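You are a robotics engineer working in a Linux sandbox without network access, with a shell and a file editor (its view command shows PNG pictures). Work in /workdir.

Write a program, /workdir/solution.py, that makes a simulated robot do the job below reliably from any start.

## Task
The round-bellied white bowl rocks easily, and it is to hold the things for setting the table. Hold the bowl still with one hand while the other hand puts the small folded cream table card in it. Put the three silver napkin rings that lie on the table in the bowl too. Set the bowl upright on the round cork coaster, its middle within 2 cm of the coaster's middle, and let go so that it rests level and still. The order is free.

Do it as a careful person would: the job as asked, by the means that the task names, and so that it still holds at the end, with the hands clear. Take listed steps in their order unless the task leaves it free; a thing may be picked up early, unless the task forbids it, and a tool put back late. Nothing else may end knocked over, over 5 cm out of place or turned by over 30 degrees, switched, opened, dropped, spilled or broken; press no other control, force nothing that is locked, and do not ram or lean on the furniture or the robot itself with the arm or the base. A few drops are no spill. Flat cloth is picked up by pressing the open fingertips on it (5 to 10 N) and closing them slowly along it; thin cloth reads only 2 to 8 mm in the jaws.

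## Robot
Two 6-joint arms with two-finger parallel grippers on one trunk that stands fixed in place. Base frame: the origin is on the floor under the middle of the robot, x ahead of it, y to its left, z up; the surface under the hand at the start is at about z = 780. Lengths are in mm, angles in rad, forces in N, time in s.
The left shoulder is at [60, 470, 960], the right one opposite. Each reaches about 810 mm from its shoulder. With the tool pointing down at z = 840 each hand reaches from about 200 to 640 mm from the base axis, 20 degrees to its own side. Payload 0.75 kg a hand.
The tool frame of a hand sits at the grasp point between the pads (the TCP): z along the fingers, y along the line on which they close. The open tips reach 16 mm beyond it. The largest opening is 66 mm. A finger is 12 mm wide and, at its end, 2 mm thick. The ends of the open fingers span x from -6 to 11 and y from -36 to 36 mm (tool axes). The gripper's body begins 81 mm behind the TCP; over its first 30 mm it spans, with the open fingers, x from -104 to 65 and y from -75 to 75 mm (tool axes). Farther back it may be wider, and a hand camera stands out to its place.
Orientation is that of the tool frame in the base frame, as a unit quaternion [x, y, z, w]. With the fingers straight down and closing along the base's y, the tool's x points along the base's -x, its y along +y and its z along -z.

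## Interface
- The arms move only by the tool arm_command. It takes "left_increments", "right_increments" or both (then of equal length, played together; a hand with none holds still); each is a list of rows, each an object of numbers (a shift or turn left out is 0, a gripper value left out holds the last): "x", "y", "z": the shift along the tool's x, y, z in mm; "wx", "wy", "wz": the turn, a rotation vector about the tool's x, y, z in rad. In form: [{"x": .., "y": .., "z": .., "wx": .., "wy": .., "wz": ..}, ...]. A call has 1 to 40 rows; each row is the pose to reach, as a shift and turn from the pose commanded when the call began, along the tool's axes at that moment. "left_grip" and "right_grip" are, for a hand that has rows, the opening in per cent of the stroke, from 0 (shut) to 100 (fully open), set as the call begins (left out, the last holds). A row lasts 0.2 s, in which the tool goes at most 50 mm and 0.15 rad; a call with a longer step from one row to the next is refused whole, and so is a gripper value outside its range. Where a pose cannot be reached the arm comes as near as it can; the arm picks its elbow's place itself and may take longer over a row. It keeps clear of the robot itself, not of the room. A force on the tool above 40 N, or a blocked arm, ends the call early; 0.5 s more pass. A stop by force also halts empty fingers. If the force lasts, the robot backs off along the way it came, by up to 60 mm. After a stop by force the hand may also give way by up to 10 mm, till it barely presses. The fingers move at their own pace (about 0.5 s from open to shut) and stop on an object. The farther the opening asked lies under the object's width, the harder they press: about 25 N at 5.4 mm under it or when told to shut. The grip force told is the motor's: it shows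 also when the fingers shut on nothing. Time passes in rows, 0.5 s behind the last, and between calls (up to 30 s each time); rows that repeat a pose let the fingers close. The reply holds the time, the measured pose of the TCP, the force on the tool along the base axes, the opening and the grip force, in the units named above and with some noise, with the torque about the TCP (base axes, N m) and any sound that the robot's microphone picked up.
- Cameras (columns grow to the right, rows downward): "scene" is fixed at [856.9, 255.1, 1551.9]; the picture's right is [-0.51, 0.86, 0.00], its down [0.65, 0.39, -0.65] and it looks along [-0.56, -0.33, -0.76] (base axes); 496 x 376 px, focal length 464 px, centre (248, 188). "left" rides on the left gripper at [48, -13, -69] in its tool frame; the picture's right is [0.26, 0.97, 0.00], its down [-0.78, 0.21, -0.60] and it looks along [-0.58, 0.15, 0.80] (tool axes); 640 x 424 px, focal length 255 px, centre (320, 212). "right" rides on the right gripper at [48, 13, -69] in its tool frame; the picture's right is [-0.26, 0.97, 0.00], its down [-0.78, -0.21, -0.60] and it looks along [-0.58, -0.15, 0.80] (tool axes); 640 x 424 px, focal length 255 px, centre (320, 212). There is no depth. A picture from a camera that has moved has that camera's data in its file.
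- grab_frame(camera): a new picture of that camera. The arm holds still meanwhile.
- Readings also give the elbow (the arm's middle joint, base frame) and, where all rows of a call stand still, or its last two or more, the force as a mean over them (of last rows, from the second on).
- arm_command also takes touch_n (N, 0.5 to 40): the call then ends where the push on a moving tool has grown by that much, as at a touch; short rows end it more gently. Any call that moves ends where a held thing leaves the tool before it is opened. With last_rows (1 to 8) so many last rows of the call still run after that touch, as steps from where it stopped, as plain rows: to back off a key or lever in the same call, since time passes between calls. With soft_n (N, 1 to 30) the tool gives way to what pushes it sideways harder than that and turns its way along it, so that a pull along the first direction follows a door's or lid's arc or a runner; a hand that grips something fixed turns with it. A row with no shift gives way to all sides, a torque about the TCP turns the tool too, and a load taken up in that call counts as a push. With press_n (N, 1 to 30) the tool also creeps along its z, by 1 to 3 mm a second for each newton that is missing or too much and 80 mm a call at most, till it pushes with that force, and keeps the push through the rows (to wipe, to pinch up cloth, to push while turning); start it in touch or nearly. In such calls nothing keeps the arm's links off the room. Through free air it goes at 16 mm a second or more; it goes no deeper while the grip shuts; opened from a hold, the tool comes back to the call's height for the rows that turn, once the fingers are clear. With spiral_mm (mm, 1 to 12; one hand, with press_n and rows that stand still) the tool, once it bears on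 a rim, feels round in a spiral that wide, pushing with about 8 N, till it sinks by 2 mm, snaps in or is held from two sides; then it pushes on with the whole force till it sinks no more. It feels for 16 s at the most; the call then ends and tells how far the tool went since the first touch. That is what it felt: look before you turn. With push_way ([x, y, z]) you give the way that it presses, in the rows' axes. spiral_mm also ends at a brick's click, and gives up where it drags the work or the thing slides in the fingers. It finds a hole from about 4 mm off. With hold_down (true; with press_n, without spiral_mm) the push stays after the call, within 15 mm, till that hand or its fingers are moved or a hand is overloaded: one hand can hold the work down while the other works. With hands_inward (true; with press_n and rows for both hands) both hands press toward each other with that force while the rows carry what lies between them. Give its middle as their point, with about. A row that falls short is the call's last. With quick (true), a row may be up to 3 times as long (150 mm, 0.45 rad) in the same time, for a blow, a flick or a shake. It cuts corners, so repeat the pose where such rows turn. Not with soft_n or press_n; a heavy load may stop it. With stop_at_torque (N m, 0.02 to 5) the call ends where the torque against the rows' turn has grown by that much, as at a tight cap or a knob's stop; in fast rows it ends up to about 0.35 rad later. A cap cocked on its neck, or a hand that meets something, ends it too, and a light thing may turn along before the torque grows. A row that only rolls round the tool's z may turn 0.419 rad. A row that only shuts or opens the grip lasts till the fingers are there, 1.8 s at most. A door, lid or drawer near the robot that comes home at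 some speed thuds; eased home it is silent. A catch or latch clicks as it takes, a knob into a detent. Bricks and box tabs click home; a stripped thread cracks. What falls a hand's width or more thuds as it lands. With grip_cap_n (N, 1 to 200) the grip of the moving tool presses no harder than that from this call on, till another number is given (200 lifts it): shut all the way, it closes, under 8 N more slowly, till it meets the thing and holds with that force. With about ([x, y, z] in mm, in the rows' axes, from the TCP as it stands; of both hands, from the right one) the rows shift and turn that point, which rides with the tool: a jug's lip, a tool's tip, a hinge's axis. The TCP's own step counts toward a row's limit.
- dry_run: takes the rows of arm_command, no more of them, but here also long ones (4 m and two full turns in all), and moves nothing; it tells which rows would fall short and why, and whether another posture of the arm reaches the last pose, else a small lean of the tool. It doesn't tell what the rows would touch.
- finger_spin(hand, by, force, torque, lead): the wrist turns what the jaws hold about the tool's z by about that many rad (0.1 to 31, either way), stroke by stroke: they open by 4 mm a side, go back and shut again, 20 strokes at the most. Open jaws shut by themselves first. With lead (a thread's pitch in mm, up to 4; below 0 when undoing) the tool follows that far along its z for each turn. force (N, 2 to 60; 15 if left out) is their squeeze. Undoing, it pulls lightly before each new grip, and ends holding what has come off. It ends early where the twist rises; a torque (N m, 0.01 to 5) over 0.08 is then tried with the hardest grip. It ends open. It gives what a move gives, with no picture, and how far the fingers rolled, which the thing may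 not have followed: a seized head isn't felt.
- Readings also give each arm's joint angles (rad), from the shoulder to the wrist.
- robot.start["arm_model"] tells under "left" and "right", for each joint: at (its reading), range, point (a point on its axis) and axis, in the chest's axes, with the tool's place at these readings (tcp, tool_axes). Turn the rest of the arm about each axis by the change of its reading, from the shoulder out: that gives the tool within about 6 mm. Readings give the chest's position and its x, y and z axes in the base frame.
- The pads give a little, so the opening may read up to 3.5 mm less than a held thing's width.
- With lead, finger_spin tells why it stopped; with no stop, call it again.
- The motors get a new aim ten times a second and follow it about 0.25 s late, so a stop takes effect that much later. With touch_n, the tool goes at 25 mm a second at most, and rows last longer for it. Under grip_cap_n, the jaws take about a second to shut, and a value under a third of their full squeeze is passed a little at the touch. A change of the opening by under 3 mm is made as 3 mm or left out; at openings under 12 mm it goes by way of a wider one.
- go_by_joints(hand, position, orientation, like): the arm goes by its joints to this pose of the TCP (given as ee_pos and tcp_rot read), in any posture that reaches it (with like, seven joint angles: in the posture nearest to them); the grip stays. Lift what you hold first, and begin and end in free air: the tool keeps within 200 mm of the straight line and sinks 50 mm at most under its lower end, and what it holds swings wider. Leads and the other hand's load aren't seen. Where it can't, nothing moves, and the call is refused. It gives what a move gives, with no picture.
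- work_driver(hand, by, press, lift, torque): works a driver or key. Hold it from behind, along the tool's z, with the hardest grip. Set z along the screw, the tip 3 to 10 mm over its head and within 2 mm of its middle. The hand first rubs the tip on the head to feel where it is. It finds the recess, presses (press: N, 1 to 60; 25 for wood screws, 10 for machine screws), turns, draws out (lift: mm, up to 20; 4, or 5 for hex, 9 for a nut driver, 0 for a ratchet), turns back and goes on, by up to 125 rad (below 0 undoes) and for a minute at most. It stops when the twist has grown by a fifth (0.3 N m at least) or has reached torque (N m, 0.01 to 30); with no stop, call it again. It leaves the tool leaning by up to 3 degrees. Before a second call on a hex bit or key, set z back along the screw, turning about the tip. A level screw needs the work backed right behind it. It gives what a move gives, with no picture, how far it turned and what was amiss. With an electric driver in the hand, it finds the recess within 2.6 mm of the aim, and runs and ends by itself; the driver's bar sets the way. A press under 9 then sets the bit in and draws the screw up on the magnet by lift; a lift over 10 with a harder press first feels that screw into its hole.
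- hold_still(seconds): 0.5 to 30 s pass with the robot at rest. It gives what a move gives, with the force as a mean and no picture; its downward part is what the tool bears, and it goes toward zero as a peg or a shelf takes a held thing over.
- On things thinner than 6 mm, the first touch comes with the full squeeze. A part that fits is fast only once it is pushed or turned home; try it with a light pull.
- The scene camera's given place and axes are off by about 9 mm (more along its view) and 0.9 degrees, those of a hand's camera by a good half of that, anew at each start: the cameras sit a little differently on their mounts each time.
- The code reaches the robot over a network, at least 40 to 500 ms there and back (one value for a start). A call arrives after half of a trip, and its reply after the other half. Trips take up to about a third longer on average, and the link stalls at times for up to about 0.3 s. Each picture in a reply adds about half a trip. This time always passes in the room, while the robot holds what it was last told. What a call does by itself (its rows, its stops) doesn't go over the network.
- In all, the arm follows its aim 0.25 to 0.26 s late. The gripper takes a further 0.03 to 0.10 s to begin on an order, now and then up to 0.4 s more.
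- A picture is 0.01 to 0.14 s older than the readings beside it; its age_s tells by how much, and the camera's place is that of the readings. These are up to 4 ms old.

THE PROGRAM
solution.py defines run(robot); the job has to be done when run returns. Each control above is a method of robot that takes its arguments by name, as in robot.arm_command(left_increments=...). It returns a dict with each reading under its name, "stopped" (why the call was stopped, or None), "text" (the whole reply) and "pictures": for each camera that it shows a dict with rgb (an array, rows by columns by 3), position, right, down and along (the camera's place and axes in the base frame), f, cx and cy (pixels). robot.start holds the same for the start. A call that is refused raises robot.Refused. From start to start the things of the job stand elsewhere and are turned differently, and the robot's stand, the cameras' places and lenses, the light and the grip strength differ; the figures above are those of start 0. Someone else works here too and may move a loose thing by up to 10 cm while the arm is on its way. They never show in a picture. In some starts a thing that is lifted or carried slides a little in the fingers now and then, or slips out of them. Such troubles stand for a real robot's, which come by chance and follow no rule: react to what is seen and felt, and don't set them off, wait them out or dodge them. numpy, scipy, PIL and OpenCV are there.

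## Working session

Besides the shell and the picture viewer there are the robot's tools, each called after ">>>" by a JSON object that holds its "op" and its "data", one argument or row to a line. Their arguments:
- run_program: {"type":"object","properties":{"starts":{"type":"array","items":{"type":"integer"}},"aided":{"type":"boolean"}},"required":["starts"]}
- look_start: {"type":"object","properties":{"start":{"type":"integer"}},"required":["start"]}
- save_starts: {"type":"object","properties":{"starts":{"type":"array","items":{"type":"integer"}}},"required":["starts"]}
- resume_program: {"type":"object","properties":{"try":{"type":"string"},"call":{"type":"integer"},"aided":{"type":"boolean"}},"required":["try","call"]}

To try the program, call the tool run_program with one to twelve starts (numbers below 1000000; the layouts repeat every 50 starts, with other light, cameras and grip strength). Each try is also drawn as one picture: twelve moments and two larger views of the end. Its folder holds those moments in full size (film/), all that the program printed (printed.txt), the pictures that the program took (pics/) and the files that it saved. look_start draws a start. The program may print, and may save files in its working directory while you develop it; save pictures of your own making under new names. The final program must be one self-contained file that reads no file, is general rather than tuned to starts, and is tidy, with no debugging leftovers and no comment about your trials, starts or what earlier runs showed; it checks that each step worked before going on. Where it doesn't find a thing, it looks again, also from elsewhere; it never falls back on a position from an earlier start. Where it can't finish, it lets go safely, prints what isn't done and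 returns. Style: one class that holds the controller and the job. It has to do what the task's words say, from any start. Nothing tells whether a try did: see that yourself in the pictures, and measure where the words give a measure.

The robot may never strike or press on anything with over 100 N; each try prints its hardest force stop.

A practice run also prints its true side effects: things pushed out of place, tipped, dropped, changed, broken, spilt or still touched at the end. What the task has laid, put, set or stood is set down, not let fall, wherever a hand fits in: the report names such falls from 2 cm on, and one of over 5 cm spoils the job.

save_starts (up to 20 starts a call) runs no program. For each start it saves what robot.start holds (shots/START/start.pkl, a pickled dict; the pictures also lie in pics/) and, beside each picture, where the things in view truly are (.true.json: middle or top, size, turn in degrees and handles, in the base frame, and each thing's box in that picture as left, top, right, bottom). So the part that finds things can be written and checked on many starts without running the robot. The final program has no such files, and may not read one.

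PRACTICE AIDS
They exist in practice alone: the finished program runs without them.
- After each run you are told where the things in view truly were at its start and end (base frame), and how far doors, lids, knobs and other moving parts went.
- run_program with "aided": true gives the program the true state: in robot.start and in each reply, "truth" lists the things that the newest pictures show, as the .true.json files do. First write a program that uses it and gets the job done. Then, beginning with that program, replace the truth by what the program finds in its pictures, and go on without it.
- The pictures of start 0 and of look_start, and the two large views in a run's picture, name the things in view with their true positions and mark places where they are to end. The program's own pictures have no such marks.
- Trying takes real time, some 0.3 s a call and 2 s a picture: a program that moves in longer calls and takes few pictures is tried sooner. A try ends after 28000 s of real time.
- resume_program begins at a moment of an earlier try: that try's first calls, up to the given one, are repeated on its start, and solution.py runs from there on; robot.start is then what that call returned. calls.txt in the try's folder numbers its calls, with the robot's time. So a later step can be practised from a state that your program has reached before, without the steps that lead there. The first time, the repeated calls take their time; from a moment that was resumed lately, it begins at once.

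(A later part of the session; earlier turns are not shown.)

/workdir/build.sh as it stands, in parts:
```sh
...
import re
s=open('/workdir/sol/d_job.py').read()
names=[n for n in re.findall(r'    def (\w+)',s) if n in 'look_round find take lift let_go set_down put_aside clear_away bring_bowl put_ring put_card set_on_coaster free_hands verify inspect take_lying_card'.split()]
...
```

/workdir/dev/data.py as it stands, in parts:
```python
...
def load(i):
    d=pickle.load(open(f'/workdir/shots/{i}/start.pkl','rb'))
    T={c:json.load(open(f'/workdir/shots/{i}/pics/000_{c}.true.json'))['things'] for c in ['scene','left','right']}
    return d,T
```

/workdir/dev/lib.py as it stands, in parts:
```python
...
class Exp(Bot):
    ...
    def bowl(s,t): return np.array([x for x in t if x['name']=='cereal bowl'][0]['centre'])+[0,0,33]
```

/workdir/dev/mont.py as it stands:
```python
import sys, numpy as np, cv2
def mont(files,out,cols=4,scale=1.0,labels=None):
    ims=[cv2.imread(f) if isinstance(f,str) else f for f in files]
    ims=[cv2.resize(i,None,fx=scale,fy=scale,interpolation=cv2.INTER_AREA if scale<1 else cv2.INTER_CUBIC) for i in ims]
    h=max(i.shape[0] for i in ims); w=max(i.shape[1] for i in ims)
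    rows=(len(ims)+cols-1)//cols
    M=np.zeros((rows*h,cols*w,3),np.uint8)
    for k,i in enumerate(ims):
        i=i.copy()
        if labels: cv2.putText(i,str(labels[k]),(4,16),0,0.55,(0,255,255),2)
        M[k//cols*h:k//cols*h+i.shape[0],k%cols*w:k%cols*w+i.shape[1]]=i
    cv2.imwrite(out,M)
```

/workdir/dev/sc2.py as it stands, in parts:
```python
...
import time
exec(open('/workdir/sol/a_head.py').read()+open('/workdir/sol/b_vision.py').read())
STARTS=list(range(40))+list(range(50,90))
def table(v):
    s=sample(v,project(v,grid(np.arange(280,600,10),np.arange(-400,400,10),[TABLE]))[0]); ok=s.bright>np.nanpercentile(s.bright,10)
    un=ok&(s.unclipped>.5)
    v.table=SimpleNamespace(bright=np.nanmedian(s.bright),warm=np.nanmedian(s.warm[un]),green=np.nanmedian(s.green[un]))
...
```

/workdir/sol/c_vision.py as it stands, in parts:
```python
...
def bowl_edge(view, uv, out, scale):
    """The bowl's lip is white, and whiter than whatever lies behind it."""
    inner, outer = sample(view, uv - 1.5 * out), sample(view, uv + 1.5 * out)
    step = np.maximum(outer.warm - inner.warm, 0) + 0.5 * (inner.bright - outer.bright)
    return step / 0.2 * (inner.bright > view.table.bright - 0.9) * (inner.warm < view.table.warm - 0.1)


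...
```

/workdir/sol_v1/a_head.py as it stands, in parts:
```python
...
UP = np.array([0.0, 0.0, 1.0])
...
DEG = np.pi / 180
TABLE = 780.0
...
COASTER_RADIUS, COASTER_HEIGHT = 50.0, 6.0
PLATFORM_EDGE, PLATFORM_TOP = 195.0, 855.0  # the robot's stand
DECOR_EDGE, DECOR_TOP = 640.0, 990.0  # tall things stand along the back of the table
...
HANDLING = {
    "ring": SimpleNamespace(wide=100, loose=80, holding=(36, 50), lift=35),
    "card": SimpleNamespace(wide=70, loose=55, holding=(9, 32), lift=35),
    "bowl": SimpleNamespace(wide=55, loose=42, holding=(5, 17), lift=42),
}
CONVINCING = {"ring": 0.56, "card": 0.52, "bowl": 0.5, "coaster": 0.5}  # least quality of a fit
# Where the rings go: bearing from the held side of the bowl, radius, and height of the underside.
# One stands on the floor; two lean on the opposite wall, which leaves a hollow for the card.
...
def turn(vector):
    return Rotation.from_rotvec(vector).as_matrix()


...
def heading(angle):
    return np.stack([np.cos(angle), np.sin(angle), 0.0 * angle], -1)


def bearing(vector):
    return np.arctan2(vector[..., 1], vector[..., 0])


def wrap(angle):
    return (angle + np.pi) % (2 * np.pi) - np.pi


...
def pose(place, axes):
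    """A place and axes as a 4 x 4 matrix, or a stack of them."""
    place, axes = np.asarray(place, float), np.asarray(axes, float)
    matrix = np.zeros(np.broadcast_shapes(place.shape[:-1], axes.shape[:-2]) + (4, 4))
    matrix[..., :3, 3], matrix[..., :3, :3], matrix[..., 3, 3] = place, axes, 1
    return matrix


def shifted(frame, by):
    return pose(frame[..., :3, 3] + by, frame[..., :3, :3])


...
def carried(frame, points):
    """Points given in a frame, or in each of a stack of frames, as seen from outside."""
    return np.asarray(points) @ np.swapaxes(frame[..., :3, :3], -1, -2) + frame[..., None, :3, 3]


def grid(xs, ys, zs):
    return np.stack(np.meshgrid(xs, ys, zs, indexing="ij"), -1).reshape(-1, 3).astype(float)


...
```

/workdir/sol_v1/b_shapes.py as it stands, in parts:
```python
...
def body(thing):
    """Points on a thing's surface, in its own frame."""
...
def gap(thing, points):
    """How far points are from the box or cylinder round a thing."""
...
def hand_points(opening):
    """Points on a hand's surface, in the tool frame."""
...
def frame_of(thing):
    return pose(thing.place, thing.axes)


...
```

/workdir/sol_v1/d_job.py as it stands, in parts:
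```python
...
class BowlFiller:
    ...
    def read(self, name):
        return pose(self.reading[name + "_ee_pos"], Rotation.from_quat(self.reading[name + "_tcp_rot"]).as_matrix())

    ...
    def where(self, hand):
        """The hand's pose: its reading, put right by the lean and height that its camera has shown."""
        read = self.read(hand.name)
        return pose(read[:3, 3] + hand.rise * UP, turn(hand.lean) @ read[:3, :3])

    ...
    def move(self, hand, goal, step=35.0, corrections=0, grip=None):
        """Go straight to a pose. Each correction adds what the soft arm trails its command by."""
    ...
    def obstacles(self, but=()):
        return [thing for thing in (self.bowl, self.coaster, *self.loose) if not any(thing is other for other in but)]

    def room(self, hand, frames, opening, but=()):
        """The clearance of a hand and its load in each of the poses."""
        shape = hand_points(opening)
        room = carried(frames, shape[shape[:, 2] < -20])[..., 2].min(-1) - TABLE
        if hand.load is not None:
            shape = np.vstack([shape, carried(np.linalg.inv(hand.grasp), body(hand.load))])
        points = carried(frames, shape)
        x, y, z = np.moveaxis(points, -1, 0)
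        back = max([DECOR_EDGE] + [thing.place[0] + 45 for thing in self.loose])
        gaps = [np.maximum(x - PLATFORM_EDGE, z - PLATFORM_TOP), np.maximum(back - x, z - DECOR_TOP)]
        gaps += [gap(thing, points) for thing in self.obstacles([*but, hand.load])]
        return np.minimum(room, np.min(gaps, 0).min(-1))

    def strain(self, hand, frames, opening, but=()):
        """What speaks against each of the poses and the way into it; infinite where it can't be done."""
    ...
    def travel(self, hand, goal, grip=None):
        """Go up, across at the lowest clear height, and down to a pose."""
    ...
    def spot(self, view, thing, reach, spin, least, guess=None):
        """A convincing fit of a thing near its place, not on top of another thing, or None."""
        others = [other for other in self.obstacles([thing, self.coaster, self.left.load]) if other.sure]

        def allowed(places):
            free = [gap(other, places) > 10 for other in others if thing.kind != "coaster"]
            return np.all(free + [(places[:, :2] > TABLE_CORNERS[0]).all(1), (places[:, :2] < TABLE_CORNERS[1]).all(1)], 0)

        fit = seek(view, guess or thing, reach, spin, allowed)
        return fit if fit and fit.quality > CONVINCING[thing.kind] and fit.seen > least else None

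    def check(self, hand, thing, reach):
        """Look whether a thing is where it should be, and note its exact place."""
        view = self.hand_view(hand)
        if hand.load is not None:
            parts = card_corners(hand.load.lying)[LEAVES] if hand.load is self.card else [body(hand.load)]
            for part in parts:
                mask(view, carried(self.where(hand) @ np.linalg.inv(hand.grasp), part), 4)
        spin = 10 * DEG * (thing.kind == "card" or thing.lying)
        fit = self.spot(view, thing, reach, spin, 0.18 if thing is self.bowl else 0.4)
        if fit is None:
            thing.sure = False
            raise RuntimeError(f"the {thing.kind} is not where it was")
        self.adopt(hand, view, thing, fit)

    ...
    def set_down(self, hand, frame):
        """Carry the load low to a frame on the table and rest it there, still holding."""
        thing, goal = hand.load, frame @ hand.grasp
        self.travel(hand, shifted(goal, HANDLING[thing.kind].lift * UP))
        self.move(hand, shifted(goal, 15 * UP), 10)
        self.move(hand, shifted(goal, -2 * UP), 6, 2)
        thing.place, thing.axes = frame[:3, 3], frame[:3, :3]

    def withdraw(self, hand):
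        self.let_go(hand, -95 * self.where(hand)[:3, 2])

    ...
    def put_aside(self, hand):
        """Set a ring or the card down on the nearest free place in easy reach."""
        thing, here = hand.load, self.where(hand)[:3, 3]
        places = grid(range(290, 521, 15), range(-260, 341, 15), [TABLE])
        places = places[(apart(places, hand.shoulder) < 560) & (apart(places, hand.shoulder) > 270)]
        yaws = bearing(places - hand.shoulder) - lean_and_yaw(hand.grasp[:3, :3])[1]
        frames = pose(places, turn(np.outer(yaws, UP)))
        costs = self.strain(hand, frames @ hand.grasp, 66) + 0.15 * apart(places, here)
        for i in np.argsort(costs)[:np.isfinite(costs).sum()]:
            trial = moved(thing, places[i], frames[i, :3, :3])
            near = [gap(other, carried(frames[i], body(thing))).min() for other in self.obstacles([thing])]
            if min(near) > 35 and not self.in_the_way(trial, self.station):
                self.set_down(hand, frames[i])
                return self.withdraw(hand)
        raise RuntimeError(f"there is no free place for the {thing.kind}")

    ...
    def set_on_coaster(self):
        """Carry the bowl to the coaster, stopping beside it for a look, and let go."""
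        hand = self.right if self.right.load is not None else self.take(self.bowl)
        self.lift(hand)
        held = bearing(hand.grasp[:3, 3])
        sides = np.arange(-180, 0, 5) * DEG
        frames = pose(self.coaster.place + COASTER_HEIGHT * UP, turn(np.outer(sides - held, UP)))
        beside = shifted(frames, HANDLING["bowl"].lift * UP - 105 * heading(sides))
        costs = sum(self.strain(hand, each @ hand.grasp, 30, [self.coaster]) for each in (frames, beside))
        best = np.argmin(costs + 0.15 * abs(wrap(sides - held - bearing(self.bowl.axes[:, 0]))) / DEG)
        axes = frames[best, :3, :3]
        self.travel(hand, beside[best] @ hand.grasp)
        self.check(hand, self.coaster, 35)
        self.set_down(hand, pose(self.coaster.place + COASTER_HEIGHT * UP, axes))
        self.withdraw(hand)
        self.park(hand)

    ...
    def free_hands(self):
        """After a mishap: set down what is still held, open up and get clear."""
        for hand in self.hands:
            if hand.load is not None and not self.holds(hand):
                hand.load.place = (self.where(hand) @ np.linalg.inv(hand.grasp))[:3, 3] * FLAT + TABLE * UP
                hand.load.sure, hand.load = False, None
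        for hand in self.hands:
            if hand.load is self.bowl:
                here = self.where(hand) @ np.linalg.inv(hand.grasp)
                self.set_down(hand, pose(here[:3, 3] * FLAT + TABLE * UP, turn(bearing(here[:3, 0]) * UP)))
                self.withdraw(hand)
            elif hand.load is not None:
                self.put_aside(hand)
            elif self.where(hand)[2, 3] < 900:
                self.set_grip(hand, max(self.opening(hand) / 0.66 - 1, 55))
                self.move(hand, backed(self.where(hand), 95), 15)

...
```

```bash
cd /workdir; python - <<'E'
import re
def sub(f,a,b):
    s=open(f).read(); assert s.count(a)==1,(f,a,s.count(a)); open(f,'w').write(s.replace(a,b))
D='sol/d_job.py'
sub('sol/c_vision.py','view.table.bright - 0.9)','view.table.bright - 0.6)')
sub('sol/a_head.py','''CONVINCING = {"ring": 0.56, "card": 0.52, "bowl": 0.5, "coaster": 0.5}  # least quality of a fit
''','''# The least quality of a fit: in a search, and at the very place where the thing is expected.
CONVINCING = {"ring": 0.56, "card": 0.52, "bowl": 0.5, "coaster": 0.5}
PLAUSIBLE = {"ring": 0.45, "card": 0.38, "bowl": 0.3, "coaster": 0.45}
''')
sub(D,'''        shape = hand_points(opening)
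        room = carried(frames, shape[shape[:, 2] < -20])[..., 2].min(-1) - TABLE
        if hand.load is not None:
            shape = np.vstack([shape, carried(np.linalg.inv(hand.grasp), body(hand.load))])
        points = carried(frames, shape)
        x, y, z = np.moveaxis(points, -1, 0)
        back = max([DECOR_EDGE] + [thing.place[0] + 45 for thing in self.loose])
        gaps = [np.maximum(x - PLATFORM_EDGE, z - PLATFORM_TOP), np.maximum(back - x, z - DECOR_TOP)]
        gaps += [gap(thing, points) for thing in self.obstacles([*but, hand.load])]
        return np.minimum(room, np.min(gaps, 0).min(-1))
''','''        shape = hand_points(opening)
        points = carried(frames, shape)
        x, y, z = np.moveaxis(points, -1, 0)
        back = max([DECOR_EDGE] + [thing.place[0] + 45 for thing in self.loose])
        gaps = [z[:, shape[:, 2] < -20] - TABLE, np.maximum(x - PLATFORM_EDGE, z - PLATFORM_TOP),
                np.maximum(back - x, z - DECOR_TOP)]
        if hand.load is not None:
            points = np.hstack([points, carried(frames @ np.linalg.inv(hand.grasp), body(hand.load))])
        gaps += [gap(thing, points) for thing in self.obstacles([*but, hand.load])]
        return np.hstack(gaps).min(1)
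''')
sub(D,'''        return fit if fit and fit.quality > CONVINCING[thing.kind] and fit.seen > least else None
''','''        bar = (PLAUSIBLE if thing.sure and reach <= 40 else CONVINCING)[thing.kind]
        return fit if fit and fit.quality > bar and fit.seen > least else None
''')
sub(D,"0.18 if thing is self.bowl else 0.4)","0.4 if thing.kind in (\"ring\", \"card\") else 0.18)")
s=open(D).read()
a=s.index("        held = bearing(hand.grasp[:3, 3])\n"); b=s.index("        self.set_down(hand, pose(self.coaster.place + COASTER_HEIGHT * UP, axes))")
s=s[:a]+'''        sides, ahead = grid(np.arange(-200, 0, 5) * DEG, (0, 30, 60, 90), [0]).T[:2]
        turns = sides - bearing(hand.grasp[:3, 3])
        goals = pose(self.coaster.place + COASTER_HEIGHT * UP, turn(np.outer(turns, UP)))
        offsets = HANDLING["bowl"].lift * UP - 105 * heading(sides) - ahead[:, None] * heading(sides + np.pi / 2)
        costs = sum(self.strain(hand, shifted(goals, by) @ hand.grasp, 30, [self.coaster]) for by in (0, offsets))
        costs += 0.15 * abs(wrap(turns - bearing(self.bowl.axes[:, 0]))) / DEG + 0.1 * ahead
        x = self.coaster.place[0]
        costs[(x + offsets[:, 0] < min(x, 300)) | (x + offsets[:, 0] > max(x, 530))] = np.inf
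        best = costs.argmin()
        if not np.isfinite(costs[best]):
            raise RuntimeError("the bowl can't be brought over the coaster")
        axes = goals[best, :3, :3]
        self.travel(hand, shifted(goals[best], offsets[best]) @ hand.grasp)
        self.check(hand, self.coaster, 35)
        nearer = (COASTER_HEIGHT + HANDLING["bowl"].lift) * UP - 55 * heading(sides[best])
        self.move(hand, pose(self.coaster.place + nearer, axes) @ hand.grasp, 15)
        self.check(hand, self.coaster, 15)
'''+s[b:]
a=s.index("                here = self.where(hand) @ np.linalg.inv(hand.grasp)\n"); b=s.index("                self.withdraw(hand)\n            elif hand.load is not None:")
s=s[:a]+'''                if np.linalg.norm((self.where(hand) - frame_of(self.bowl) @ hand.grasp)[:3, 3]) > 8:
                    self.set_down(hand, frame_of(self.bowl))
'''+s[b:]
open(D,'w').write(s)
E
python dev/mock.py "range(40)" | cut -c1-110 | awk 'NR%4==1 || /coaster/ || /can/'; ./build.sh
```

```text
0 [340. -30.] cL40> bR3 rL0 rL7 rL7 bR2 cL0 | 95 (0, 'set_on_coaster') 591 1s
1 [340. -40.] bR3 rL0 rL2 rL0 bR2 cL9 | 83 (0, 'set_on_coaster') 590 1s
2 [340. -30.] bR1 rL0 rL1 rL1 bR2 cL9 | 82 (0, 'set_on_coaster') 588 1s
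3 [320. -40.] bR1 rL1 rL10> rL1 rR28> rR2 bR2 cL4 | 105 (0, 'set_on_coaster') 588 1s
4 [340. -30.] bR2 rL0 rL0 rL20> rL2 bR2 cL8 | 95 (-6, 'set_on_coaster') 588 1s
5 [330. -70.] bR0 rL0 rL11> rL1 rR16> rR0 bR2 cL34 | 106 (0, 'set_on_coaster') 589 1s
6 [340. -30.] cL5> bR0 rL0 rL1 rR5 bR2 cL0 | 95 (0, 'set_on_coaster') 588 1s
7 [340. -30.] cL9> bR0 rL0 rL1 rL18> rL1 bR2 cL0 | 106 (0, 'set_on_coaster') 588 1s
8 [320. -70.] bR1 rL0 rR12> rR2 rL19> rL2 bR2 cL30 | 107 (0, 'set_on_coaster') 574 1s
9 [340. -30.] cL7> bR0 rL0 rL14 rL14> rL2 bR2 cL0 | 106 (0, 'set_on_coaster') 588 1s
10 [340. -30.] bR3 rL4 rL10 rL40> rL2 bR2 cL5 | 92 (0, 'set_on_coaster') 588 1s
11 [330. -70.] bR0 rL0 rL0 rR16> rR0 bR2 cL7 | 94 (0, 'set_on_coaster') 589 1s
12 [340. -30.] cL9> bR0 rL1 rL3 rR7 bR2 cL5 | 94 (0, 'set_on_coaster') 588 1s
13 [350. -40.] rL2> bR1 rL0 rL1 rL5 bR2 cL13 | 94 (0, 'set_on_coaster') 594 1s
14 [340. -30.] cL12> bR0 rL0 rL1 rL10 bR2 cL5 | 93 (0, 'set_on_coaster') 588 1s
15 [330. -30.] cL8> bR0 rL0 rR5 rL9 bR2 cL0 | 96 (0, 'set_on_coaster') 574 1s
16 [340. -30.] bR0 rL0 rL0 rL36> rL1 bR2 cL4 | 93 (0, 'set_on_coaster') 588 1s
17 [340. -50.] bR0 rL0 rL0 rL2 bR2 cL9 | 82 (0, 'set_on_coaster') 591 1s
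18 [330. -50.] bR0 rL0 rL1 rL13> rL1 bR2 cL9 | 94 (0, 'set_on_coaster') 593 1s
19 [340. -30.] bR0 rL0 rL3 rL13> rL0 bR2 cL9 | 93 (0, 'set_on_coaster') 588 1s
20 [350. -50.] bR0 rL0 rL0 rL1 bR1 cL6 | 81 (0, 'set_on_coaster') 588 1s
21 [330. -60.] bR0 rL1 rL3 rL17> rL0 bR2 cL3 | 94 (0, 'set_on_coaster') 595 1s
22 [340. -30.] bR0 rL0 rL0 rL2 bR2 cL5 | 82 (0, 'set_on_coaster') 588 1s
23 [340. -30.] bR0 rL0 rL0 rL16> rL1 bR2 cL6 | 92 (0, 'set_on_coaster') 588 1s
24 [340. -30.] cL3> bR2 rL4 rL5 rL25> rL1 bR2 cL0 | 106 (0, 'set_on_coaster') 590 1s
25 [340. -30.] cL6> bR3 rL0 rL8> rL1 rR18> rR2 bR2 cL0 | 117 (0, 'set_on_coaster') 588 1s
26 [330. -50.] bR0 rL0 rL2 rL16> rL0 bR2 cL1 | 93 (0, 'set_on_coaster') 593 1s
27 [340. -40.] bR0 rL0 rL3 rL18> rL1 bR2 cL3 | 94 (0, 'set_on_coaster') 590 1s
28 [340. -30.] bR4 rL0 rL17> rL0 rL18> rL2 bR2 cL1 | 106 (0, 'set_on_coaster') 588 1s
29 [340. -30.] cL3> rR7> bR3 rL0 rL0 rR1 bR2 cL0 | 108 (0, 'set_on_coaster') 588 1s
30 [340. -30.] bR2 rL0 rL10> rL2 rL21> rL2 bR2 cL3 | 104 (0, 'set_on_coaster') 589 1s
31 [324.   1.] rL0 rL0 rL1 bR2 cL9 | 70 (0, 'set_on_coaster') 572 1s
32 [340. -30.] bR3 rL0 rL3 rL9> rL2 bR2 cL5 | 92 (0, 'set_on_coaster') 588 1s
33 [340. -30.] cL0> rR6> bR4 rR0 rL0 rL4 bR2 cL0 | 105 (0, 'set_on_coaster') 588 1s
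34 [340. -30.] cL3> bR0 rL3 rL10> rL0 rL18> rL1 bR2 cL5 | 115 (0, 'set_on_coaster') 588 1s
35 [340. -30.] cL2> bR0 rL0 rL5 rL12> rL1 bR2 cL0 | 109 (0, 'set_on_coaster') 588 1s
36 [340. -30.] cL45> bR0 rL0 rL4 rL6 bR2 cL0 | 94 (0, 'set_on_coaster') 588 1s
37 [320. -60.] cL14> bR1 rL1 rL9> rL2 rL14 bR2 cL7 | 105 (0, 'set_on_coaster') 591 1s
38 [340. -30.] bR0 rL10 rL10> rL2 rL13> rL0 bR2 cL4 | 104 (0, 'set_on_coaster') 589 1s
39 [340. -60.] bR0 rL1 rL10 rL12> rL0 bR2 cL5 | 93 (0, 'set_on_coaster') 594 1s
```

>>> {"op": "run_program", "data": {
  "starts": [4,5,6,7,8,9,10,11,12,13,14,17],
  "aided": true
}}

```text
start 4: the program ran to its end; ended at 135 s after 87 calls; force stops 0; side effects: napkin ring is still touched; picture: runs/021_start4/film.png
truly, at the start (base frame, mm): cereal bowl middle [496.0, -108.0, 814.0], turned -152.0 degrees; table card middle [329.0, 149.0, 808.0], turned 178.0 degrees; bowl top [496.0, -108.0, 788.0], turned -152.0 degrees; napkin ring middle [616.0, 60.0, 794.0], turned 172.0 degrees; napkin ring middle [343.0, 271.0, 794.0], turned 176.0 degrees; napkin ring middle [431.0, 256.0, 794.0], turned -145.0 degrees; coaster top [572.0, -281.0, 786.0], turned -171.0 degrees
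truly, at the end (base frame, mm): cereal bowl middle [343.0, -33.0, 814.0], turned -135.0 degrees; table card middle [329.0, 149.0, 808.0], turned 178.0 degrees; bowl top [343.0, -33.0, 788.0], turned -135.0 degrees; napkin ring middle [514.0, 137.0, 820.0], turned 153.0 degrees; napkin ring middle [360.0, -16.0, 814.0], turned 112.0 degrees; napkin ring middle [332.0, -32.0, 802.0], turned -90.0 degrees; coaster top [572.0, -281.0, 786.0], turned -171.0 degrees; dark carved bookend middle [789.0, 124.0, 878.0], turned -180.0 degrees; short tan coverless book middle [792.0, -16.0, 853.0], turned 0.0 degrees; medium white pumpkin middle [695.0, 415.0, 833.0], turned -172.0 degrees; short pale coverless book middle [793.0, -49.0, 854.0], turned 0.0 degrees; tall coverless book middle [793.0, -78.0, 864.0], turned 0.0 degrees; glue-stained coverless book middle [791.0, -110.0, 860.0], turned 0.0 degrees; coaster middle [572.0, -281.0, 783.0], turned -171.0 degrees; thin coverless book middle [793.0, -139.0, 865.0], turned 0.0 degrees
c80 the left hand stopped: out of reach
c81 the left hand stopped: out of reach
c82 the left hand stopped: out of reach
c83 the left hand stopped: out of reach
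c84 the left hand stopped: out of reach
c85 the left hand stopped: out of reach
c86 the left hand stopped: out of reach
c87 the left hand stopped: out of reach

start 5: the program ran to its end; ended at 337 s after 180 calls; force stops 0; side effects: none; picture: runs/021_start5/film.png
truly, at the start (base frame, mm): cereal bowl middle [398.0, -122.0, 814.0], turned 60.0 degrees; table card middle [412.0, 41.0, 808.0], turned -14.0 degrees; bowl top [398.0, -122.0, 788.0], turned 60.0 degrees; napkin ring middle [574.0, -20.0, 794.0], turned 152.0 degrees; napkin ring middle [314.0, 179.0, 794.0], turned -140.0 degrees; napkin ring middle [555.0, 272.0, 794.0], turned 162.0 degrees; coaster top [410.0, -423.0, 786.0], turned 91.0 degrees; coaster middle [410.0, -423.0, 783.0], turned 91.0 degrees
truly, at the end (base frame, mm): cereal bowl middle [408.0, -418.0, 820.0], turned 35.0 degrees; table card middle [400.0, -416.0, 848.0], turned -64.0 degrees; bowl top [408.0, -418.0, 794.0], turned 35.0 degrees; napkin ring middle [439.0, -428.0, 830.0], turned 45.0 degrees; napkin ring middle [396.0, -417.0, 808.0], turned -78.0 degrees; napkin ring middle [423.0, -402.0, 820.0], turned 118.0 degrees; coaster top [410.0, -422.0, 786.0], turned 91.0 degrees; coaster middle [410.0, -422.0, 783.0], turned 91.0 degrees
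truly, parts that move: lighter gas slider slides from 0 (shut) to 12 (open) mm: 0 at the start, 0 to 0 on the way, 0 at the end

start 6: the program ran to its end; ended at 514 s after 340 calls; force stops 0; side effects: bowl is still touched; napkin ring was let fall 2 cm into its place; picture: runs/021_start6/film.png
truly, at the start (base frame, mm): cereal bowl middle [347.0, -179.0, 814.0], turned 60.0 degrees; table card middle [398.0, 19.0, 808.0], turned -178.0 degrees; bowl top [347.0, -179.0, 788.0], turned 60.0 degrees; napkin ring middle [523.0, -107.0, 794.0], turned -57.0 degrees; napkin ring middle [332.0, 155.0, 794.0], turned 97.0 degrees; napkin ring middle [406.0, 209.0, 794.0], turned 99.0 degrees; coaster top [295.0, -368.0, 786.0], turned -62.0 degrees; coaster middle [295.0, -368.0, 783.0], turned -62.0 degrees; dark carved bookend middle [739.0, 74.0, 878.0], turned -180.0 degrees
truly, at the end (base frame, mm): cereal bowl middle [325.0, -22.0, 814.0], turned 53.0 degrees; table card middle [328.0, 143.0, 808.0], turned 133.0 degrees; bowl top [325.0, -22.0, 788.0], turned 53.0 degrees; napkin ring middle [354.0, -36.0, 822.0], turned -118.0 degrees; napkin ring middle [313.0, -20.0, 802.0], turned 173.0 degrees; napkin ring middle [339.0, -6.0, 814.0], turned 66.0 degrees; coaster top [295.0, -368.0, 786.0], turned -62.0 degrees; coaster middle [295.0, -368.0, 783.0], turned -62.0 degrees; short tan coverless book middle [742.0, -66.0, 853.0], turned 0.0 degrees; short pale coverless book middle [743.0, -99.0, 854.0], turned 0.0 degrees; tall coverless book middle [743.0, -128.0, 864.0], turned 0.0 degrees; glue-stained coverless book middle [741.0, -160.0, 860.0], turned 0.0 degrees; thin coverless book middle [743.0, -189.0, 865.0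], turned 0.0 degrees; dark carved bookend middle [739.0, 74.0, 878.0], turned -180.0 degrees; brown carved bookend middle [746.0, -323.0, 878.0], turned 0.0 degrees
c120 the bowl is not where it was
c152 the bowl is not where it was
c183 the bowl is not where it was
c215 the bowl is not where it was
c247 the bowl is not where it was
c279 the bowl is not where it was
c311 the bowl is not where it was
c340 the left hand stopped: stopped in row 5 (left hand): the held thing left the tool; the commanded pose is now the measured one

start 7: the program ran to its end; ended at 334 s after 222 calls; force stops 0; side effects: napkin ring was let fall 2 cm into its place; picture: runs/021_start7/film.png
truly, at the start (base frame, mm): cereal bowl middle [453.0, -124.0, 814.0], turned 13.0 degrees; table card middle [288.0, 31.0, 808.0], turned -172.0 degrees; bowl top [453.0, -124.0, 788.0], turned 13.0 degrees; napkin ring middle [583.0, 8.0, 794.0], turned -84.0 degrees; napkin ring middle [289.0, 127.0, 794.0], turned -97.0 degrees; napkin ring middle [403.0, 233.0, 794.0], turned -138.0 degrees; coaster top [456.0, -326.0, 786.0], turned -64.0 degrees; coaster middle [456.0, -326.0, 783.0], turned -64.0 degrees; thin coverless book middle [743.0, -189.0, 865.0], turned 0.0 degrees; glue-stained coverless book middle [741.0, -160.0, 860.0], turned 0.0 degrees; tall coverless book middle [743.0, -128.0, 864.0], turned 0.0 degrees; short pale coverless book middle [743.0, -99.0, 854.0], turned 0.0 degrees; brown carved bookend middle [746.0, -323.0, 878.0], turned 0.0 degrees; short tan coverless book middle [742.0, -66.0, 853.0], turned 0.0 degrees
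truly, at the end (base frame, mm): cereal bowl middle [457.0, -325.0, 820.0], turned 2.0 degrees; table card middle [442.0, -331.0, 848.0], turned -68.0 degrees; napkin ring middle [475.0, -345.0, 821.0], turned -118.0 degrees; napkin ring middle [452.0, -298.0, 822.0], turned -156.0 degrees; napkin ring middle [445.0, -329.0, 808.0], turned -77.0 degrees; coaster middle [456.0, -326.0, 783.0], turned -64.0 degrees; medium white pumpkin middle [645.0, 365.0, 833.0], turned -172.0 degrees
c32 the left hand stopped: stopped in row 18 (left hand): the held thing left the tool; the commanded pose is now the measured one
c41 the card is not where it was
c184 the right hand stopped: stopped in row 6 (right hand): the held thing left the tool; the commanded pose is now the measured one
c197 the right hand stopped: stopped in row 6 (right hand): the held thing left the tool; the commanded pose is now the measured one

start 8: the program ran to its end; ended at 274 s after 183 calls; force stops 0; side effects: none; picture: runs/021_start8/film.png
truly, at the start (base frame, mm): cereal bowl middle [468.0, -156.0, 814.0], turned 0.0 degrees; table card middle [394.0, 46.0, 808.0], turned -13.0 degrees; bowl top [468.0, -156.0, 788.0], turned 0.0 degrees; napkin ring middle [505.0, -24.0, 794.0], turned -78.0 degrees; napkin ring middle [366.0, 216.0, 794.0], turned -55.0 degrees; napkin ring middle [604.0, 131.0, 794.0], turned 147.0 degrees; coaster top [373.0, -335.0, 786.0], turned 55.0 degrees; coaster middle [373.0, -335.0, 783.0], turned 55.0 degrees
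truly, at the end (base frame, mm): cereal bowl middle [373.0, -334.0, 820.0], turned 5.0 degrees; table card middle [362.0, -340.0, 846.0], turned -63.0 degrees; napkin ring middle [376.0, -308.0, 821.0], turned -89.0 degrees; napkin ring middle [362.0, -338.0, 808.0], turned -174.0 degrees; napkin ring middle [406.0, -346.0, 827.0], turned 120.0 degrees; coaster top [372.0, -334.0, 786.0], turned 55.0 degrees; coaster middle [372.0, -334.0, 783.0], turned 55.0 degrees; shed antler middle [641.0, 662.0, 861.0], turned 84.0 degrees; medium white pumpkin middle [695.0, 365.0, 833.0], turned -172.0 degrees

start 9: the program ran to its end; ended at 665 s after 364 calls; force stops 0; side effects: bowl is still touched; tent card is still touched; picture: runs/021_start9/film.png
truly, at the start (base frame, mm): cereal bowl middle [433.0, -160.0, 814.0], turned -68.0 degrees; table card middle [300.0, 4.0, 808.0], turned 31.0 degrees; bowl top [433.0, -160.0, 788.0], turned -68.0 degrees; napkin ring middle [518.0, 33.0, 794.0], turned 50.0 degrees; napkin ring middle [264.0, 97.0, 794.0], turned -12.0 degrees; napkin ring middle [353.0, 227.0, 794.0], turned 175.0 degrees; coaster top [361.0, -495.0, 786.0], turned 75.0 degrees
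truly, at the end (base frame, mm): cereal bowl middle [342.0, -22.0, 814.0], turned -69.0 degrees; table card middle [283.0, 57.0, 918.0], turned -61.0 degrees; bowl top [342.0, -22.0, 788.0], turned -69.0 degrees; napkin ring middle [344.0, 5.0, 815.0], turned 11.0 degrees; napkin ring middle [374.0, -33.0, 820.0], turned 154.0 degrees; napkin ring middle [330.0, -24.0, 802.0], turned -109.0 degrees; coaster top [361.0, -495.0, 786.0], turned 75.0 degrees; short tan coverless book middle [742.0, -66.0, 853.0], turned 0.0 degrees; short pale coverless book middle [743.0, -99.0, 854.0], turned 0.0 degrees; tall coverless book middle [743.0, -128.0, 864.0], turned 0.0 degrees; glue-stained coverless book middle [741.0, -160.0, 860.0], turned 0.0 degrees; dark carved bookend middle [739.0, 74.0, 878.0], turned -180.0 degrees; coaster middle [361.0, -495.0, 783.0], turned 75.0 degrees; brown carved bookend middle [746.0, -323.0, 878.0], turned 0.0 degrees
truly, parts that move: lighter gas slider slides from 0 (shut) to 12 (open) mm: 0 at the start, 0 to 0 on the way, 0 at the end
c27 the card is not where it was
c171 the bowl is not where it was
c203 the bowl is not where it was
c235 the bowl is not where it was
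c268 the bowl is not where it was
c299 the bowl is not where it was
c332 the bowl is not where it was
c364 the bowl is not where it was

start 10: the program ran to its end; ended at 189 s after 129 calls; force stops 0; side effects: napkin ring was let fall 2 cm into its place; picture: runs/021_start10/film.png
truly, at the start (base frame, mm): cereal bowl middle [505.0, -23.0, 814.0], turned -96.0 degrees; table card middle [451.0, 169.0, 808.0], turned 27.0 degrees; bowl top [505.0, -23.0, 788.0], turned -96.0 degrees; napkin ring middle [571.0, 121.0, 794.0], turned -130.0 degrees; napkin ring middle [275.0, 352.0, 794.0], turned -42.0 degrees; napkin ring middle [280.0, 219.0, 794.0], turned 89.0 degrees; coaster top [502.0, -321.0, 786.0], turned 83.0 degrees; dark carved bookend middle [739.0, 174.0, 878.0], turned -180.0 degrees; medium white pumpkin middle [645.0, 465.0, 833.0], turned -172.0 degrees; short tan coverless book middle [742.0, 34.0, 853.0], turned 0.0 degrees
truly, at the end (base frame, mm): cereal bowl middle [509.0, -323.0, 820.0], turned -100.0 degrees; table card middle [496.0, -326.0, 845.0], turned -83.0 degrees; bowl top [509.0, -323.0, 794.0], turned -100.0 degrees; napkin ring middle [527.0, -344.0, 821.0], turned -134.0 degrees; napkin ring middle [531.0, -296.0, 826.0], turned -117.0 degrees; napkin ring middle [498.0, -327.0, 808.0], turned 151.0 degrees; coaster top [502.0, -321.0, 786.0], turned 83.0 degrees; coaster middle [502.0, -321.0, 783.0], turned 83.0 degrees; medium white pumpkin middle [645.0, 465.0, 833.0], turned -172.0 degrees; green candle lighter middle [675.0, -627.0, 790.0], turned 0.0 degrees
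truly, parts that move: lighter gas slider slides from 0 (shut) to 12 (open) mm: 0 at the start, 0 to 0 on the way, 0 at the end; lighter trigger slides from 0 (shut) to 9 (open) mm: -0 at the start, -0 to -0 on the way, -0 at the end

start 11: the program ran to its end; ended at 264 s after 170 calls; force stops 0; side effects: napkin ring was let fall 3 cm into its place; picture: runs/021_start11/film.png
truly, at the start (base frame, mm): cereal bowl middle [412.0, -107.0, 814.0], turned -13.0 degrees; table card middle [300.0, 64.0, 808.0], turned -144.0 degrees; bowl top [412.0, -107.0, 788.0], turned -13.0 degrees; napkin ring middle [563.0, 4.0, 794.0], turned -35.0 degrees; napkin ring middle [291.0, 236.0, 794.0], turned 160.0 degrees; napkin ring middle [458.0, 212.0, 794.0], turned 45.0 degrees; coaster top [503.0, -388.0, 786.0], turned -97.0 degrees; coaster middle [503.0, -388.0, 783.0], turned -97.0 degrees; thin coverless book middle [743.0, -139.0, 865.0], turned 0.0 degrees; glue-stained coverless book middle [741.0, -110.0, 860.0], turned 0.0 degrees; tall coverless book middle [743.0, -78.0, 864.0], turned 0.0 degrees
truly, at the end (base frame, mm): cereal bowl middle [502.0, -390.0, 820.0], turned -64.0 degrees; table card middle [490.0, -389.0, 845.0], turned -93.0 degrees; bowl top [502.0, -390.0, 794.0], turned -64.0 degrees; napkin ring middle [520.0, -418.0, 825.0], turned -68.0 degrees; napkin ring middle [522.0, -371.0, 822.0], turned 88.0 degrees; napkin ring middle [494.0, -381.0, 808.0], turned -101.0 degrees; coaster top [503.0, -388.0, 786.0], turned -97.0 degrees; coaster middle [503.0, -388.0, 783.0], turned -97.0 degrees
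truly, parts that move: lighter gas slider slides from 0 (shut) to 12 (open) mm: 0 at the start, 0 to 0 on the way, 0 at the end
c35 the ring is not where it was
c145 the right hand stopped: stopped in row 6 (right hand): the held thing left the tool; the commanded pose is now the measured one

start 12: the program ran to its end; ended at 570 s after 349 calls; force stops 0; side effects: tent card on the floor; picture: runs/021_start12/film.png
truly, at the start (base frame, mm): cereal bowl middle [458.0, -205.0, 814.0], turned 89.0 degrees; table card middle [307.0, 48.0, 808.0], turned 8.0 degrees; bowl top [458.0, -205.0, 788.0], turned 89.0 degrees; napkin ring middle [515.0, -63.0, 794.0], turned 158.0 degrees; napkin ring middle [362.0, 212.0, 794.0], turned -178.0 degrees; napkin ring middle [412.0, 134.0, 794.0], turned -98.0 degrees; coaster top [459.0, -363.0, 786.0], turned 95.0 degrees; coaster middle [459.0, -363.0, 783.0], turned 95.0 degrees; dark carved bookend middle [739.0, 74.0, 878.0], turned -180.0 degrees
truly, at the end (base frame, mm): cereal bowl middle [338.0, -21.0, 814.0], turned 104.0 degrees; bowl top [338.0, -21.0, 788.0], turned 104.0 degrees; napkin ring middle [344.0, 5.0, 816.0], turned -172.0 degrees; napkin ring middle [368.0, -37.0, 820.0], turned -102.0 degrees; napkin ring middle [325.0, -20.0, 802.0], turned -49.0 degrees; coaster top [459.0, -363.0, 786.0], turned 95.0 degrees; coaster middle [459.0, -363.0, 783.0], turned 95.0 degrees; brown carved bookend middle [746.0, -323.0, 878.0], turned 0.0 degrees; lighter gas slider middle [589.0, -721.0, 802.0], slid to 0.0 (shut 0.0, open 12.0); thin coverless book middle [743.0, -189.0, 865.0], turned 0.0 degrees; green candle lighter middle [675.0, -727.0, 790.0], turned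 0.0 degrees; medium white pumpkin middle [645.0, 365.0, 833.0], turned -172.0 degrees; shed antler middle [591.0, 662.0, 861.0], turned 84.0 degrees; glue-stained coverless book middle [741.0, -160.0, 860.0], turned 0.0 degrees; tall coverless book middle [743.0, -128.0, 864.0], turned 0.0 degrees
truly, parts that move: lighter gas slider slides from 0 (shut) to 12 (open) mm: 0 at the start, 0 to 0 on the way, 0 at the end
c17 the card is not where it was
c48 the left hand stopped: stopped in row 3 (left hand): the held thing left the tool; the commanded pose is now the measured one
c130 the left hand stopped: stopped in row 4 (left hand): the held thing left the tool; the commanded pose is now the measured one
c177 the card is nowhere to be seen
c220 the card is nowhere to be seen
c263 the card is nowhere to be seen
c306 the card is nowhere to be seen
c349 the card is nowhere to be seen

start 13: the program ran to its end; ended at 636 s after 397 calls; force stops 0; side effects: tent card on the floor; tent card was dropped, not set down; table card was let fall 74 cm into its place; picture: runs/021_start13/film.png
truly, at the start (base frame, mm): cereal bowl middle [460.0, -106.0, 814.0], turned 32.0 degrees; table card middle [259.0, 84.0, 808.0], turned 79.0 degrees; bowl top [460.0, -106.0, 788.0], turned 32.0 degrees; napkin ring middle [340.0, 47.0, 794.0], turned 112.0 degrees; napkin ring middle [387.0, 157.0, 794.0], turned -59.0 degrees; napkin ring middle [486.0, 156.0, 794.0], turned -101.0 degrees; coaster top [440.0, -339.0, 786.0], turned 51.0 degrees; coaster middle [440.0, -339.0, 783.0], turned 51.0 degrees
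truly, at the end (base frame, mm): cereal bowl middle [317.0, -65.0, 814.0], turned 32.0 degrees; napkin ring middle [342.0, -81.0, 817.0], turned -152.0 degrees; napkin ring middle [311.0, -73.0, 802.0], turned -174.0 degrees; napkin ring middle [314.0, -37.0, 815.0], turned 176.0 degrees; coaster top [440.0, -339.0, 786.0], turned 51.0 degrees; coaster middle [440.0, -339.0, 783.0], turned 51.0 degrees; lighter gas slider middle [589.0, -671.0, 802.0], slid to 0.0 (shut 0.0, open 12.0); green candle lighter middle [675.0, -677.0, 790.0], turned 0.0 degrees; brown carved bookend middle [746.0, -273.0, 878.0], turned 0.0 degrees; medium white pumpkin middle [645.0, 415.0, 833.0], turned -172.0 degrees; brass candle snuffer middle [646.0, -755.0, 798.0], turned 0.0 degrees; thin coverless book middle [743.0, -139.0, 865.0], turned 0.0 degrees; shed antler middle [591.0, 712.0, 861.0], turned 84.0 degrees; glue-stained coverless book middle [741.0, -110.0, 860.0], turned 0.0 degrees
truly, parts that move: lighter gas slider slides from 0 (shut) to 12 (open) mm: 0 at the start, 0 to 0 on the way, 0 at the end
c104 the left hand stopped: stopped in row 4 (left hand): the held thing left the tool; the commanded pose is now the measured one
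c151 the card is nowhere to be seen
c194 the card is nowhere to be seen
c235 the card is nowhere to be seen
c276 the card is nowhere to be seen
c317 the card is nowhere to be seen
c358 the card is nowhere to be seen
c397 the card is nowhere to be seen

start 14: the program ran to its end; ended at 255 s after 170 calls; force stops 0; side effects: none; picture: runs/021_start14/film.png
truly, at the start (base frame, mm): cereal bowl middle [309.0, -100.0, 814.0], turned -104.0 degrees; table card middle [288.0, 71.0, 808.0], turned 119.0 degrees; bowl top [309.0, -100.0, 788.0], turned -104.0 degrees; napkin ring middle [477.0, 167.0, 794.0], turned 165.0 degrees; napkin ring middle [268.0, 268.0, 794.0], turned -165.0 degrees; napkin ring middle [490.0, 298.0, 794.0], turned -160.0 degrees; coaster top [444.0, -341.0, 786.0], turned 108.0 degrees; coaster middle [444.0, -341.0, 783.0], turned 108.0 degrees
truly, at the end (base frame, mm): cereal bowl middle [442.0, -343.0, 820.0], turned -130.0 degrees; table card middle [431.0, -349.0, 846.0], turned 118.0 degrees; napkin ring middle [446.0, -316.0, 822.0], turned 131.0 degrees; napkin ring middle [473.0, -359.0, 825.0], turned 0.0 degrees; napkin ring middle [430.0, -341.0, 808.0], turned -115.0 degrees; coaster middle [444.0, -341.0, 783.0], turned 108.0 degrees; medium white pumpkin middle [645.0, 415.0, 833.0], turned -172.0 degrees; shed antler middle [591.0, 712.0, 861.0], turned 84.0 degrees
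truly, parts that move: lighter gas slider slides from 0 (shut) to 12 (open) mm: 0 at the start, 0 to 0 on the way, 0 at the end
c64 the ring is not in the left hand

start 17: the program ran to its end; ended at 315 s after 166 calls; force stops 0; side effects: none; picture: runs/021_start17/film.png
truly, at the start (base frame, mm): cereal bowl middle [431.0, -93.0, 814.0], turned -146.0 degrees; table card middle [324.0, 93.0, 808.0], turned 155.0 degrees; bowl top [431.0, -93.0, 788.0], turned -146.0 degrees; napkin ring middle [491.0, 100.0, 794.0], turned 55.0 degrees; napkin ring middle [300.0, 205.0, 794.0], turned 5.0 degrees; napkin ring middle [483.0, 207.0, 794.0], turned 69.0 degrees; coaster top [405.0, -415.0, 786.0], turned -105.0 degrees; coaster middle [405.0, -415.0, 783.0], turned -105.0 degrees
truly, at the end (base frame, mm): cereal bowl middle [404.0, -414.0, 820.0], turned -123.0 degrees; table card middle [393.0, -420.0, 845.0], turned 113.0 degrees; bowl top [404.0, -414.0, 794.0], turned -123.0 degrees; napkin ring middle [432.0, -435.0, 827.0], turned 72.0 degrees; napkin ring middle [417.0, -392.0, 821.0], turned -73.0 degrees; napkin ring middle [392.0, -413.0, 808.0], turned 122.0 degrees; coaster top [405.0, -415.0, 786.0], turned -105.0 degrees; coaster middle [405.0, -415.0, 783.0], turned -105.0 degrees; medium white pumpkin middle [645.0, 415.0, 833.0], turned -172.0 degrees
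truly, parts that move: lighter trigger slides from 0 (shut) to 9 (open) mm: -0 at the start, -0 to -0 on the way, -0 at the end
c32 the bowl is not where it was
```

```bash
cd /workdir
for s in 7 12 13; do echo == $s; grep -B7 -A3 "PRINT the left hand stopped" runs/021_start$s/trace.txt | cut -c1-170; done; echo == 6;  grep -B7 "PRINT the left hand stopped" runs/021_start6/trace.txt | cut -c1-170
```

```text
== 7
  45.9 c 29       cmd l 2 [313.  41. 828.] o 45.8 F [ 8. -8.  2.]
  46.9 c 30       cmd l 5 [312.  41. 828.] o 17.1 F [-2.  2. -0.]
  50.9 c 30 lift left
  50.9 c 31       cmd l 5 [310.  44. 847.] o 17.5 F [ 2. -3. -8.]
  52.5 c 31 put_aside left
  52.5 c 31 set_down left
  52.5 c 32       cmd l 30 [352.  85. 854.] o 0.0 F [ 4. -5.  1.] stopped in row 18 (left hand): the held thing left the tool; the commanded pose is now the measured one
  57.5 c 32 PRINT the left hand stopped: stopped in row 18 (left hand): the held thing left the tool; the commanded pose is now the measured one
  57.5 c 32 free_hands
  57.5 c 33       cmd l 5 [352.  86. 854.] o 36.0 F [ 2. -1.  1.]
  59.3 c 34       cmd l 8 [351. 101. 934.] o 36.0 F [-1.  0. -9.]
== 12
  70.8 c 43       cmd l 5 [412. 130. 850.] o 65.9 F [ 1. -1.  5.]
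  72.8 c 44     seek #14 ring 15 q0.80 s1.00 [412. 134. 780.] d [-1.  0.  0.] tilt [ 0. -1.] 0.0s
  72.8 c 45       cmd l 5 [415. 133. 813.] o 65.9 F [ 2. -4.  6.]
  74.9 c 46       cmd l 5 [415. 133. 813.] o 44.6 F [ 7. -6.  8.]
  76.8 c 46 lift left
  76.8 c 47       cmd l 5 [411. 136. 832.] o 44.6 F [-1.  0. -9.]
  78.5 c 48       cmd l 3 [406. 140. 878.] o 0.0 F [ 8. -5.  2.] stopped in row 3 (left hand): the held thing left the tool; the commanded pose is now the measured one
  80.6 c 48 PRINT the left hand stopped: stopped in row 3 (left hand): the held thing left the tool; the commanded pose is now the measured one
  80.6 c 48 free_hands
  80.6 c 49       cmd l 5 [406. 140. 878.] o 36.0 F [ 6. -6.  2.]
  82.5 c 50       cmd l 8 [409. 138. 958.] o 36.0 F [-1.  2. -9.]
--
 200.2 c125     seek #37 card 15 q0.54 s1.00 [319. 143. 781.] d [-1. -2.  1.] tilt [-0. -0.] 0.0s
 200.2 c126       cmd l 5 [340. 143. 827.] o 46.1 F [ 3. -2.  5.]
 202.3 c127       cmd l 5 [338. 143. 826.] o 25.2 F [-2.  2.  4.]
 205.4 c127 lift left
 205.4 c128       cmd l 5 [335. 146. 849.] o 24.8 F [-2.  2. -8.]
 207.1 c129       cmd l 30 [260. 108. 951.] o 24.8 F [11. -9. -4.]
 213.8 c130       cmd l 5 [277.  76. 943.] o 0.0 F [-3.  2. -0.] stopped in row 4 (left hand): the held thing left the tool; the commanded pose is now the measured one
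 215.9 c130 PRINT the left hand stopped: stopped in row 4 (left hand): the held thing left the tool; the commanded pose is now the measured one
 215.9 c130 free_hands
 215.9 c131   TRUE before bowl bowl [338. -21. 814.] tilt 0 ring[-20.  18. 816.]t57 ring[ 29.  18. 820.]t29 ring[ -7. -11. 802.]t0
 215.9 c131 let_go right
== 13
 156.7 c 99       cmd l 5 [269. 120. 851.] o 46.2 F [0. 1. 5.]
 158.8 c100     seek #30 card 15 q0.77 s1.00 [254.  89. 779.] d [-1. -3. -1.] tilt [-0. -0.] 0.0s
 158.8 c101       cmd l 5 [258. 109. 816.] o 46.2 F [-8. 11.  2.]
 160.9 c102       cmd l 2 [258. 108. 816.] o 46.2 F [-6.  7.  4.]
 162.0 c103       cmd l 5 [260. 107. 817.] o 21.8 F [-0.  1.  3.]
 165.1 c103 lift left
 165.1 c104       cmd l 5 [258. 108. 847.] o 0.0 F [-1.  1.  3.] stopped in row 4 (left hand): the held thing left the tool; the commanded pose is now the measured one
 167.3 c104 PRINT the left hand stopped: stopped in row 4 (left hand): the held thing left the tool; the commanded pose is now the measured one
 167.3 c104 free_hands
 167.3 c105       cmd l 5 [258. 108. 846.] o 36.1 F [ 2. -1.  4.] heard: thud, thud
 169.2 c106       cmd l 8 [279. 136. 918.] o 36.1 F [-1. -1. -9.]
== 6
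 503.7 c335       cmd l 5 [308. 168. 854.] o 46.3 F [-6. 10.  4.]
 505.5 c336     seek #88 card 15 q0.82 s1.00 [335. 143. 779.] d [ 2.  1. -1.] tilt [0. 0.] 0.0s
 505.5 c337       cmd l 5 [320. 156. 824.] o 46.3 F [-8.  8.  4.]
 507.3 c338       cmd l 2 [322. 157. 824.] o 46.3 F [-9.  8.  4.]
 508.3 c339       cmd l 5 [323. 156. 824.] o 22.4 F [-6.  5.  3.]
 511.8 c339 lift left
 511.8 c340       cmd l 5 [321. 158. 854.] o 0.0 F [-1.  0.  1.] stopped in row 5 (left hand): the held thing left the tool; the commanded pose is now the measured one
 514.2 c340 PRINT the left hand stopped: stopped in row 5 (left hand): the held thing left the tool; the commanded pose is now the measured one
```

```bash
cd /workdir; for s in 7 11; do echo == $s; grep -B4 -A1 "PRINT the right hand stopped" runs/021_start$s/trace.txt | cut -c1-130; done;  grep -B5 "PRINT" runs/021_start14/trace.txt | cut -c1-130; grep -B4 -A3 -m1 "PRINT" runs/021_start4/trace.txt | cut -c1-260; ls runs/021_start13 runs/021_start13/film; grep -h "heard" runs/02[01]*/trace.txt | cut -c1-130
```

```text
== 7
 277.8 c182 set_on_coaster
 277.8 c182 lift right
 277.8 c183       cmd r 5 [380. -94. 848.] o 9.8 F [ -4.  -1. -13.]
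 279.4 c184       cmd r 10 [ 416. -207.  868.] o 0.0 F [-2. -2. -2.] stopped in row 6 (right hand): the held thing left the tool; 
 281.6 c184 PRINT the right hand stopped: stopped in row 6 (right hand): the held thing left the tool; the commanded pose is now t
 281.6 c184 free_hands
--
 294.6 c195       cmd r 5 [ 398. -142.  835.] o 10.1 F [6. 3. 6.]
 296.4 c195 lift right
 296.4 c196       cmd r 6 [ 393. -146.  856.] o 9.8 F [ -0.  -1. -14.]
 298.2 c197       cmd r 8 [ 433. -266.  873.] o 0.0 F [-2. -1. -0.] stopped in row 6 (right hand): the held thing left the tool; t
 300.5 c197 PRINT the right hand stopped: stopped in row 6 (right hand): the held thing left the tool; the commanded pose is now t
 300.5 c197 free_hands
== 11
 223.6 c143 set_on_coaster
 223.6 c143 lift right
 223.6 c144       cmd r 5 [ 394. -108.  856.] o 9.6 F [  2.  -0. -14.]
 225.2 c145       cmd r 12 [ 448. -216.  871.] o 0.0 F [-4. -2. -2.] stopped in row 6 (right hand): the held thing left the tool; 
 227.5 c145 PRINT the right hand stopped: stopped in row 6 (right hand): the held thing left the tool; the commanded pose is now t
 227.5 c145 free_hands
  92.4 c 61       cmd l 5 [492. 294. 810.] o 65.5 F [ 2. -2.  6.]
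  94.3 c 62       cmd l 5 [492. 294. 810.] o 44.5 F [-4.  2.  5.]
  96.2 c 62 lift left
  96.2 c 63       cmd l 5 [486. 296. 829.] o 44.5 F [ -1.   1. -10.]
  97.8 c 64       cmd l 2 [481. 296. 841.] o 35.7 F [-0.  1. -9.]
  98.9 c 64 PRINT the ring is not in the left hand
 123.9 c 79       cmd l 5 [612.  70. 814.] o 43.7 F [  9. -10. -10.]
 125.6 c 79 put_aside left
 125.6 c 79 set_down left
 125.6 c 80       cmd l 7 [524. 137. 826.] o 43.7 F [ 13. -13.  -9.] left hand out of reach, approached as far as the arm can: row 6 (row 6: the arm can't take that pose from this posture; short by 18.0 mm and 0.052 rad)
 127.5 c 80 PRINT the left hand stopped: out of reach
 127.5 c 80 free_hands
 127.5 c 80 put_aside left
 127.5 c 80 set_down left
runs/021_start13:
calls.txt
film
film.png
log2.pkl
pics
printed.txt
solution.py
trace.txt

runs/021_start13/film:
00_0s.png
01_37s.png
02_65s.png
03_103s.png
04_136s.png
05_186s.png
06_250s.png
07_324s.png
08_410s.png
09_506s.png
10_575s.png
11_636s.png
 286.1 c174       cmd r 2 [ 283. -423.  984.] o 65.9 F [12.  4.  4.] heard: thud, thud
 167.3 c105       cmd l 5 [258. 108. 846.] o 36.1 F [ 2. -1.  4.] heard: thud, thud
```

```bash
cd /workdir; python - <<'E'
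import sys,pickle,cv2,numpy as np; sys.path.insert(0,'dev')
from mont import mont
ims=[];lab=[]
for s,idx in((13,(29,30,31)),(12,(36,37,39)),(6,(87,88))):
    L=pickle.load(open(f'runs/021_start{s}/log2.pkl','rb'))
    for i in idx: ims.append(cv2.imdecode(L[i]['pic']['rgb'],1)[:,:,::-1].copy()); lab.append(f'{s}#{i}')
ims.append(cv2.imread('runs/021_start6/film/'+sorted(__import__('os').listdir('runs/021_start6/film'))[-1])); lab.append('6 end')
mont(ims,'dev/m.png',3,.7,lab)
E
```

```text
(no output)
```

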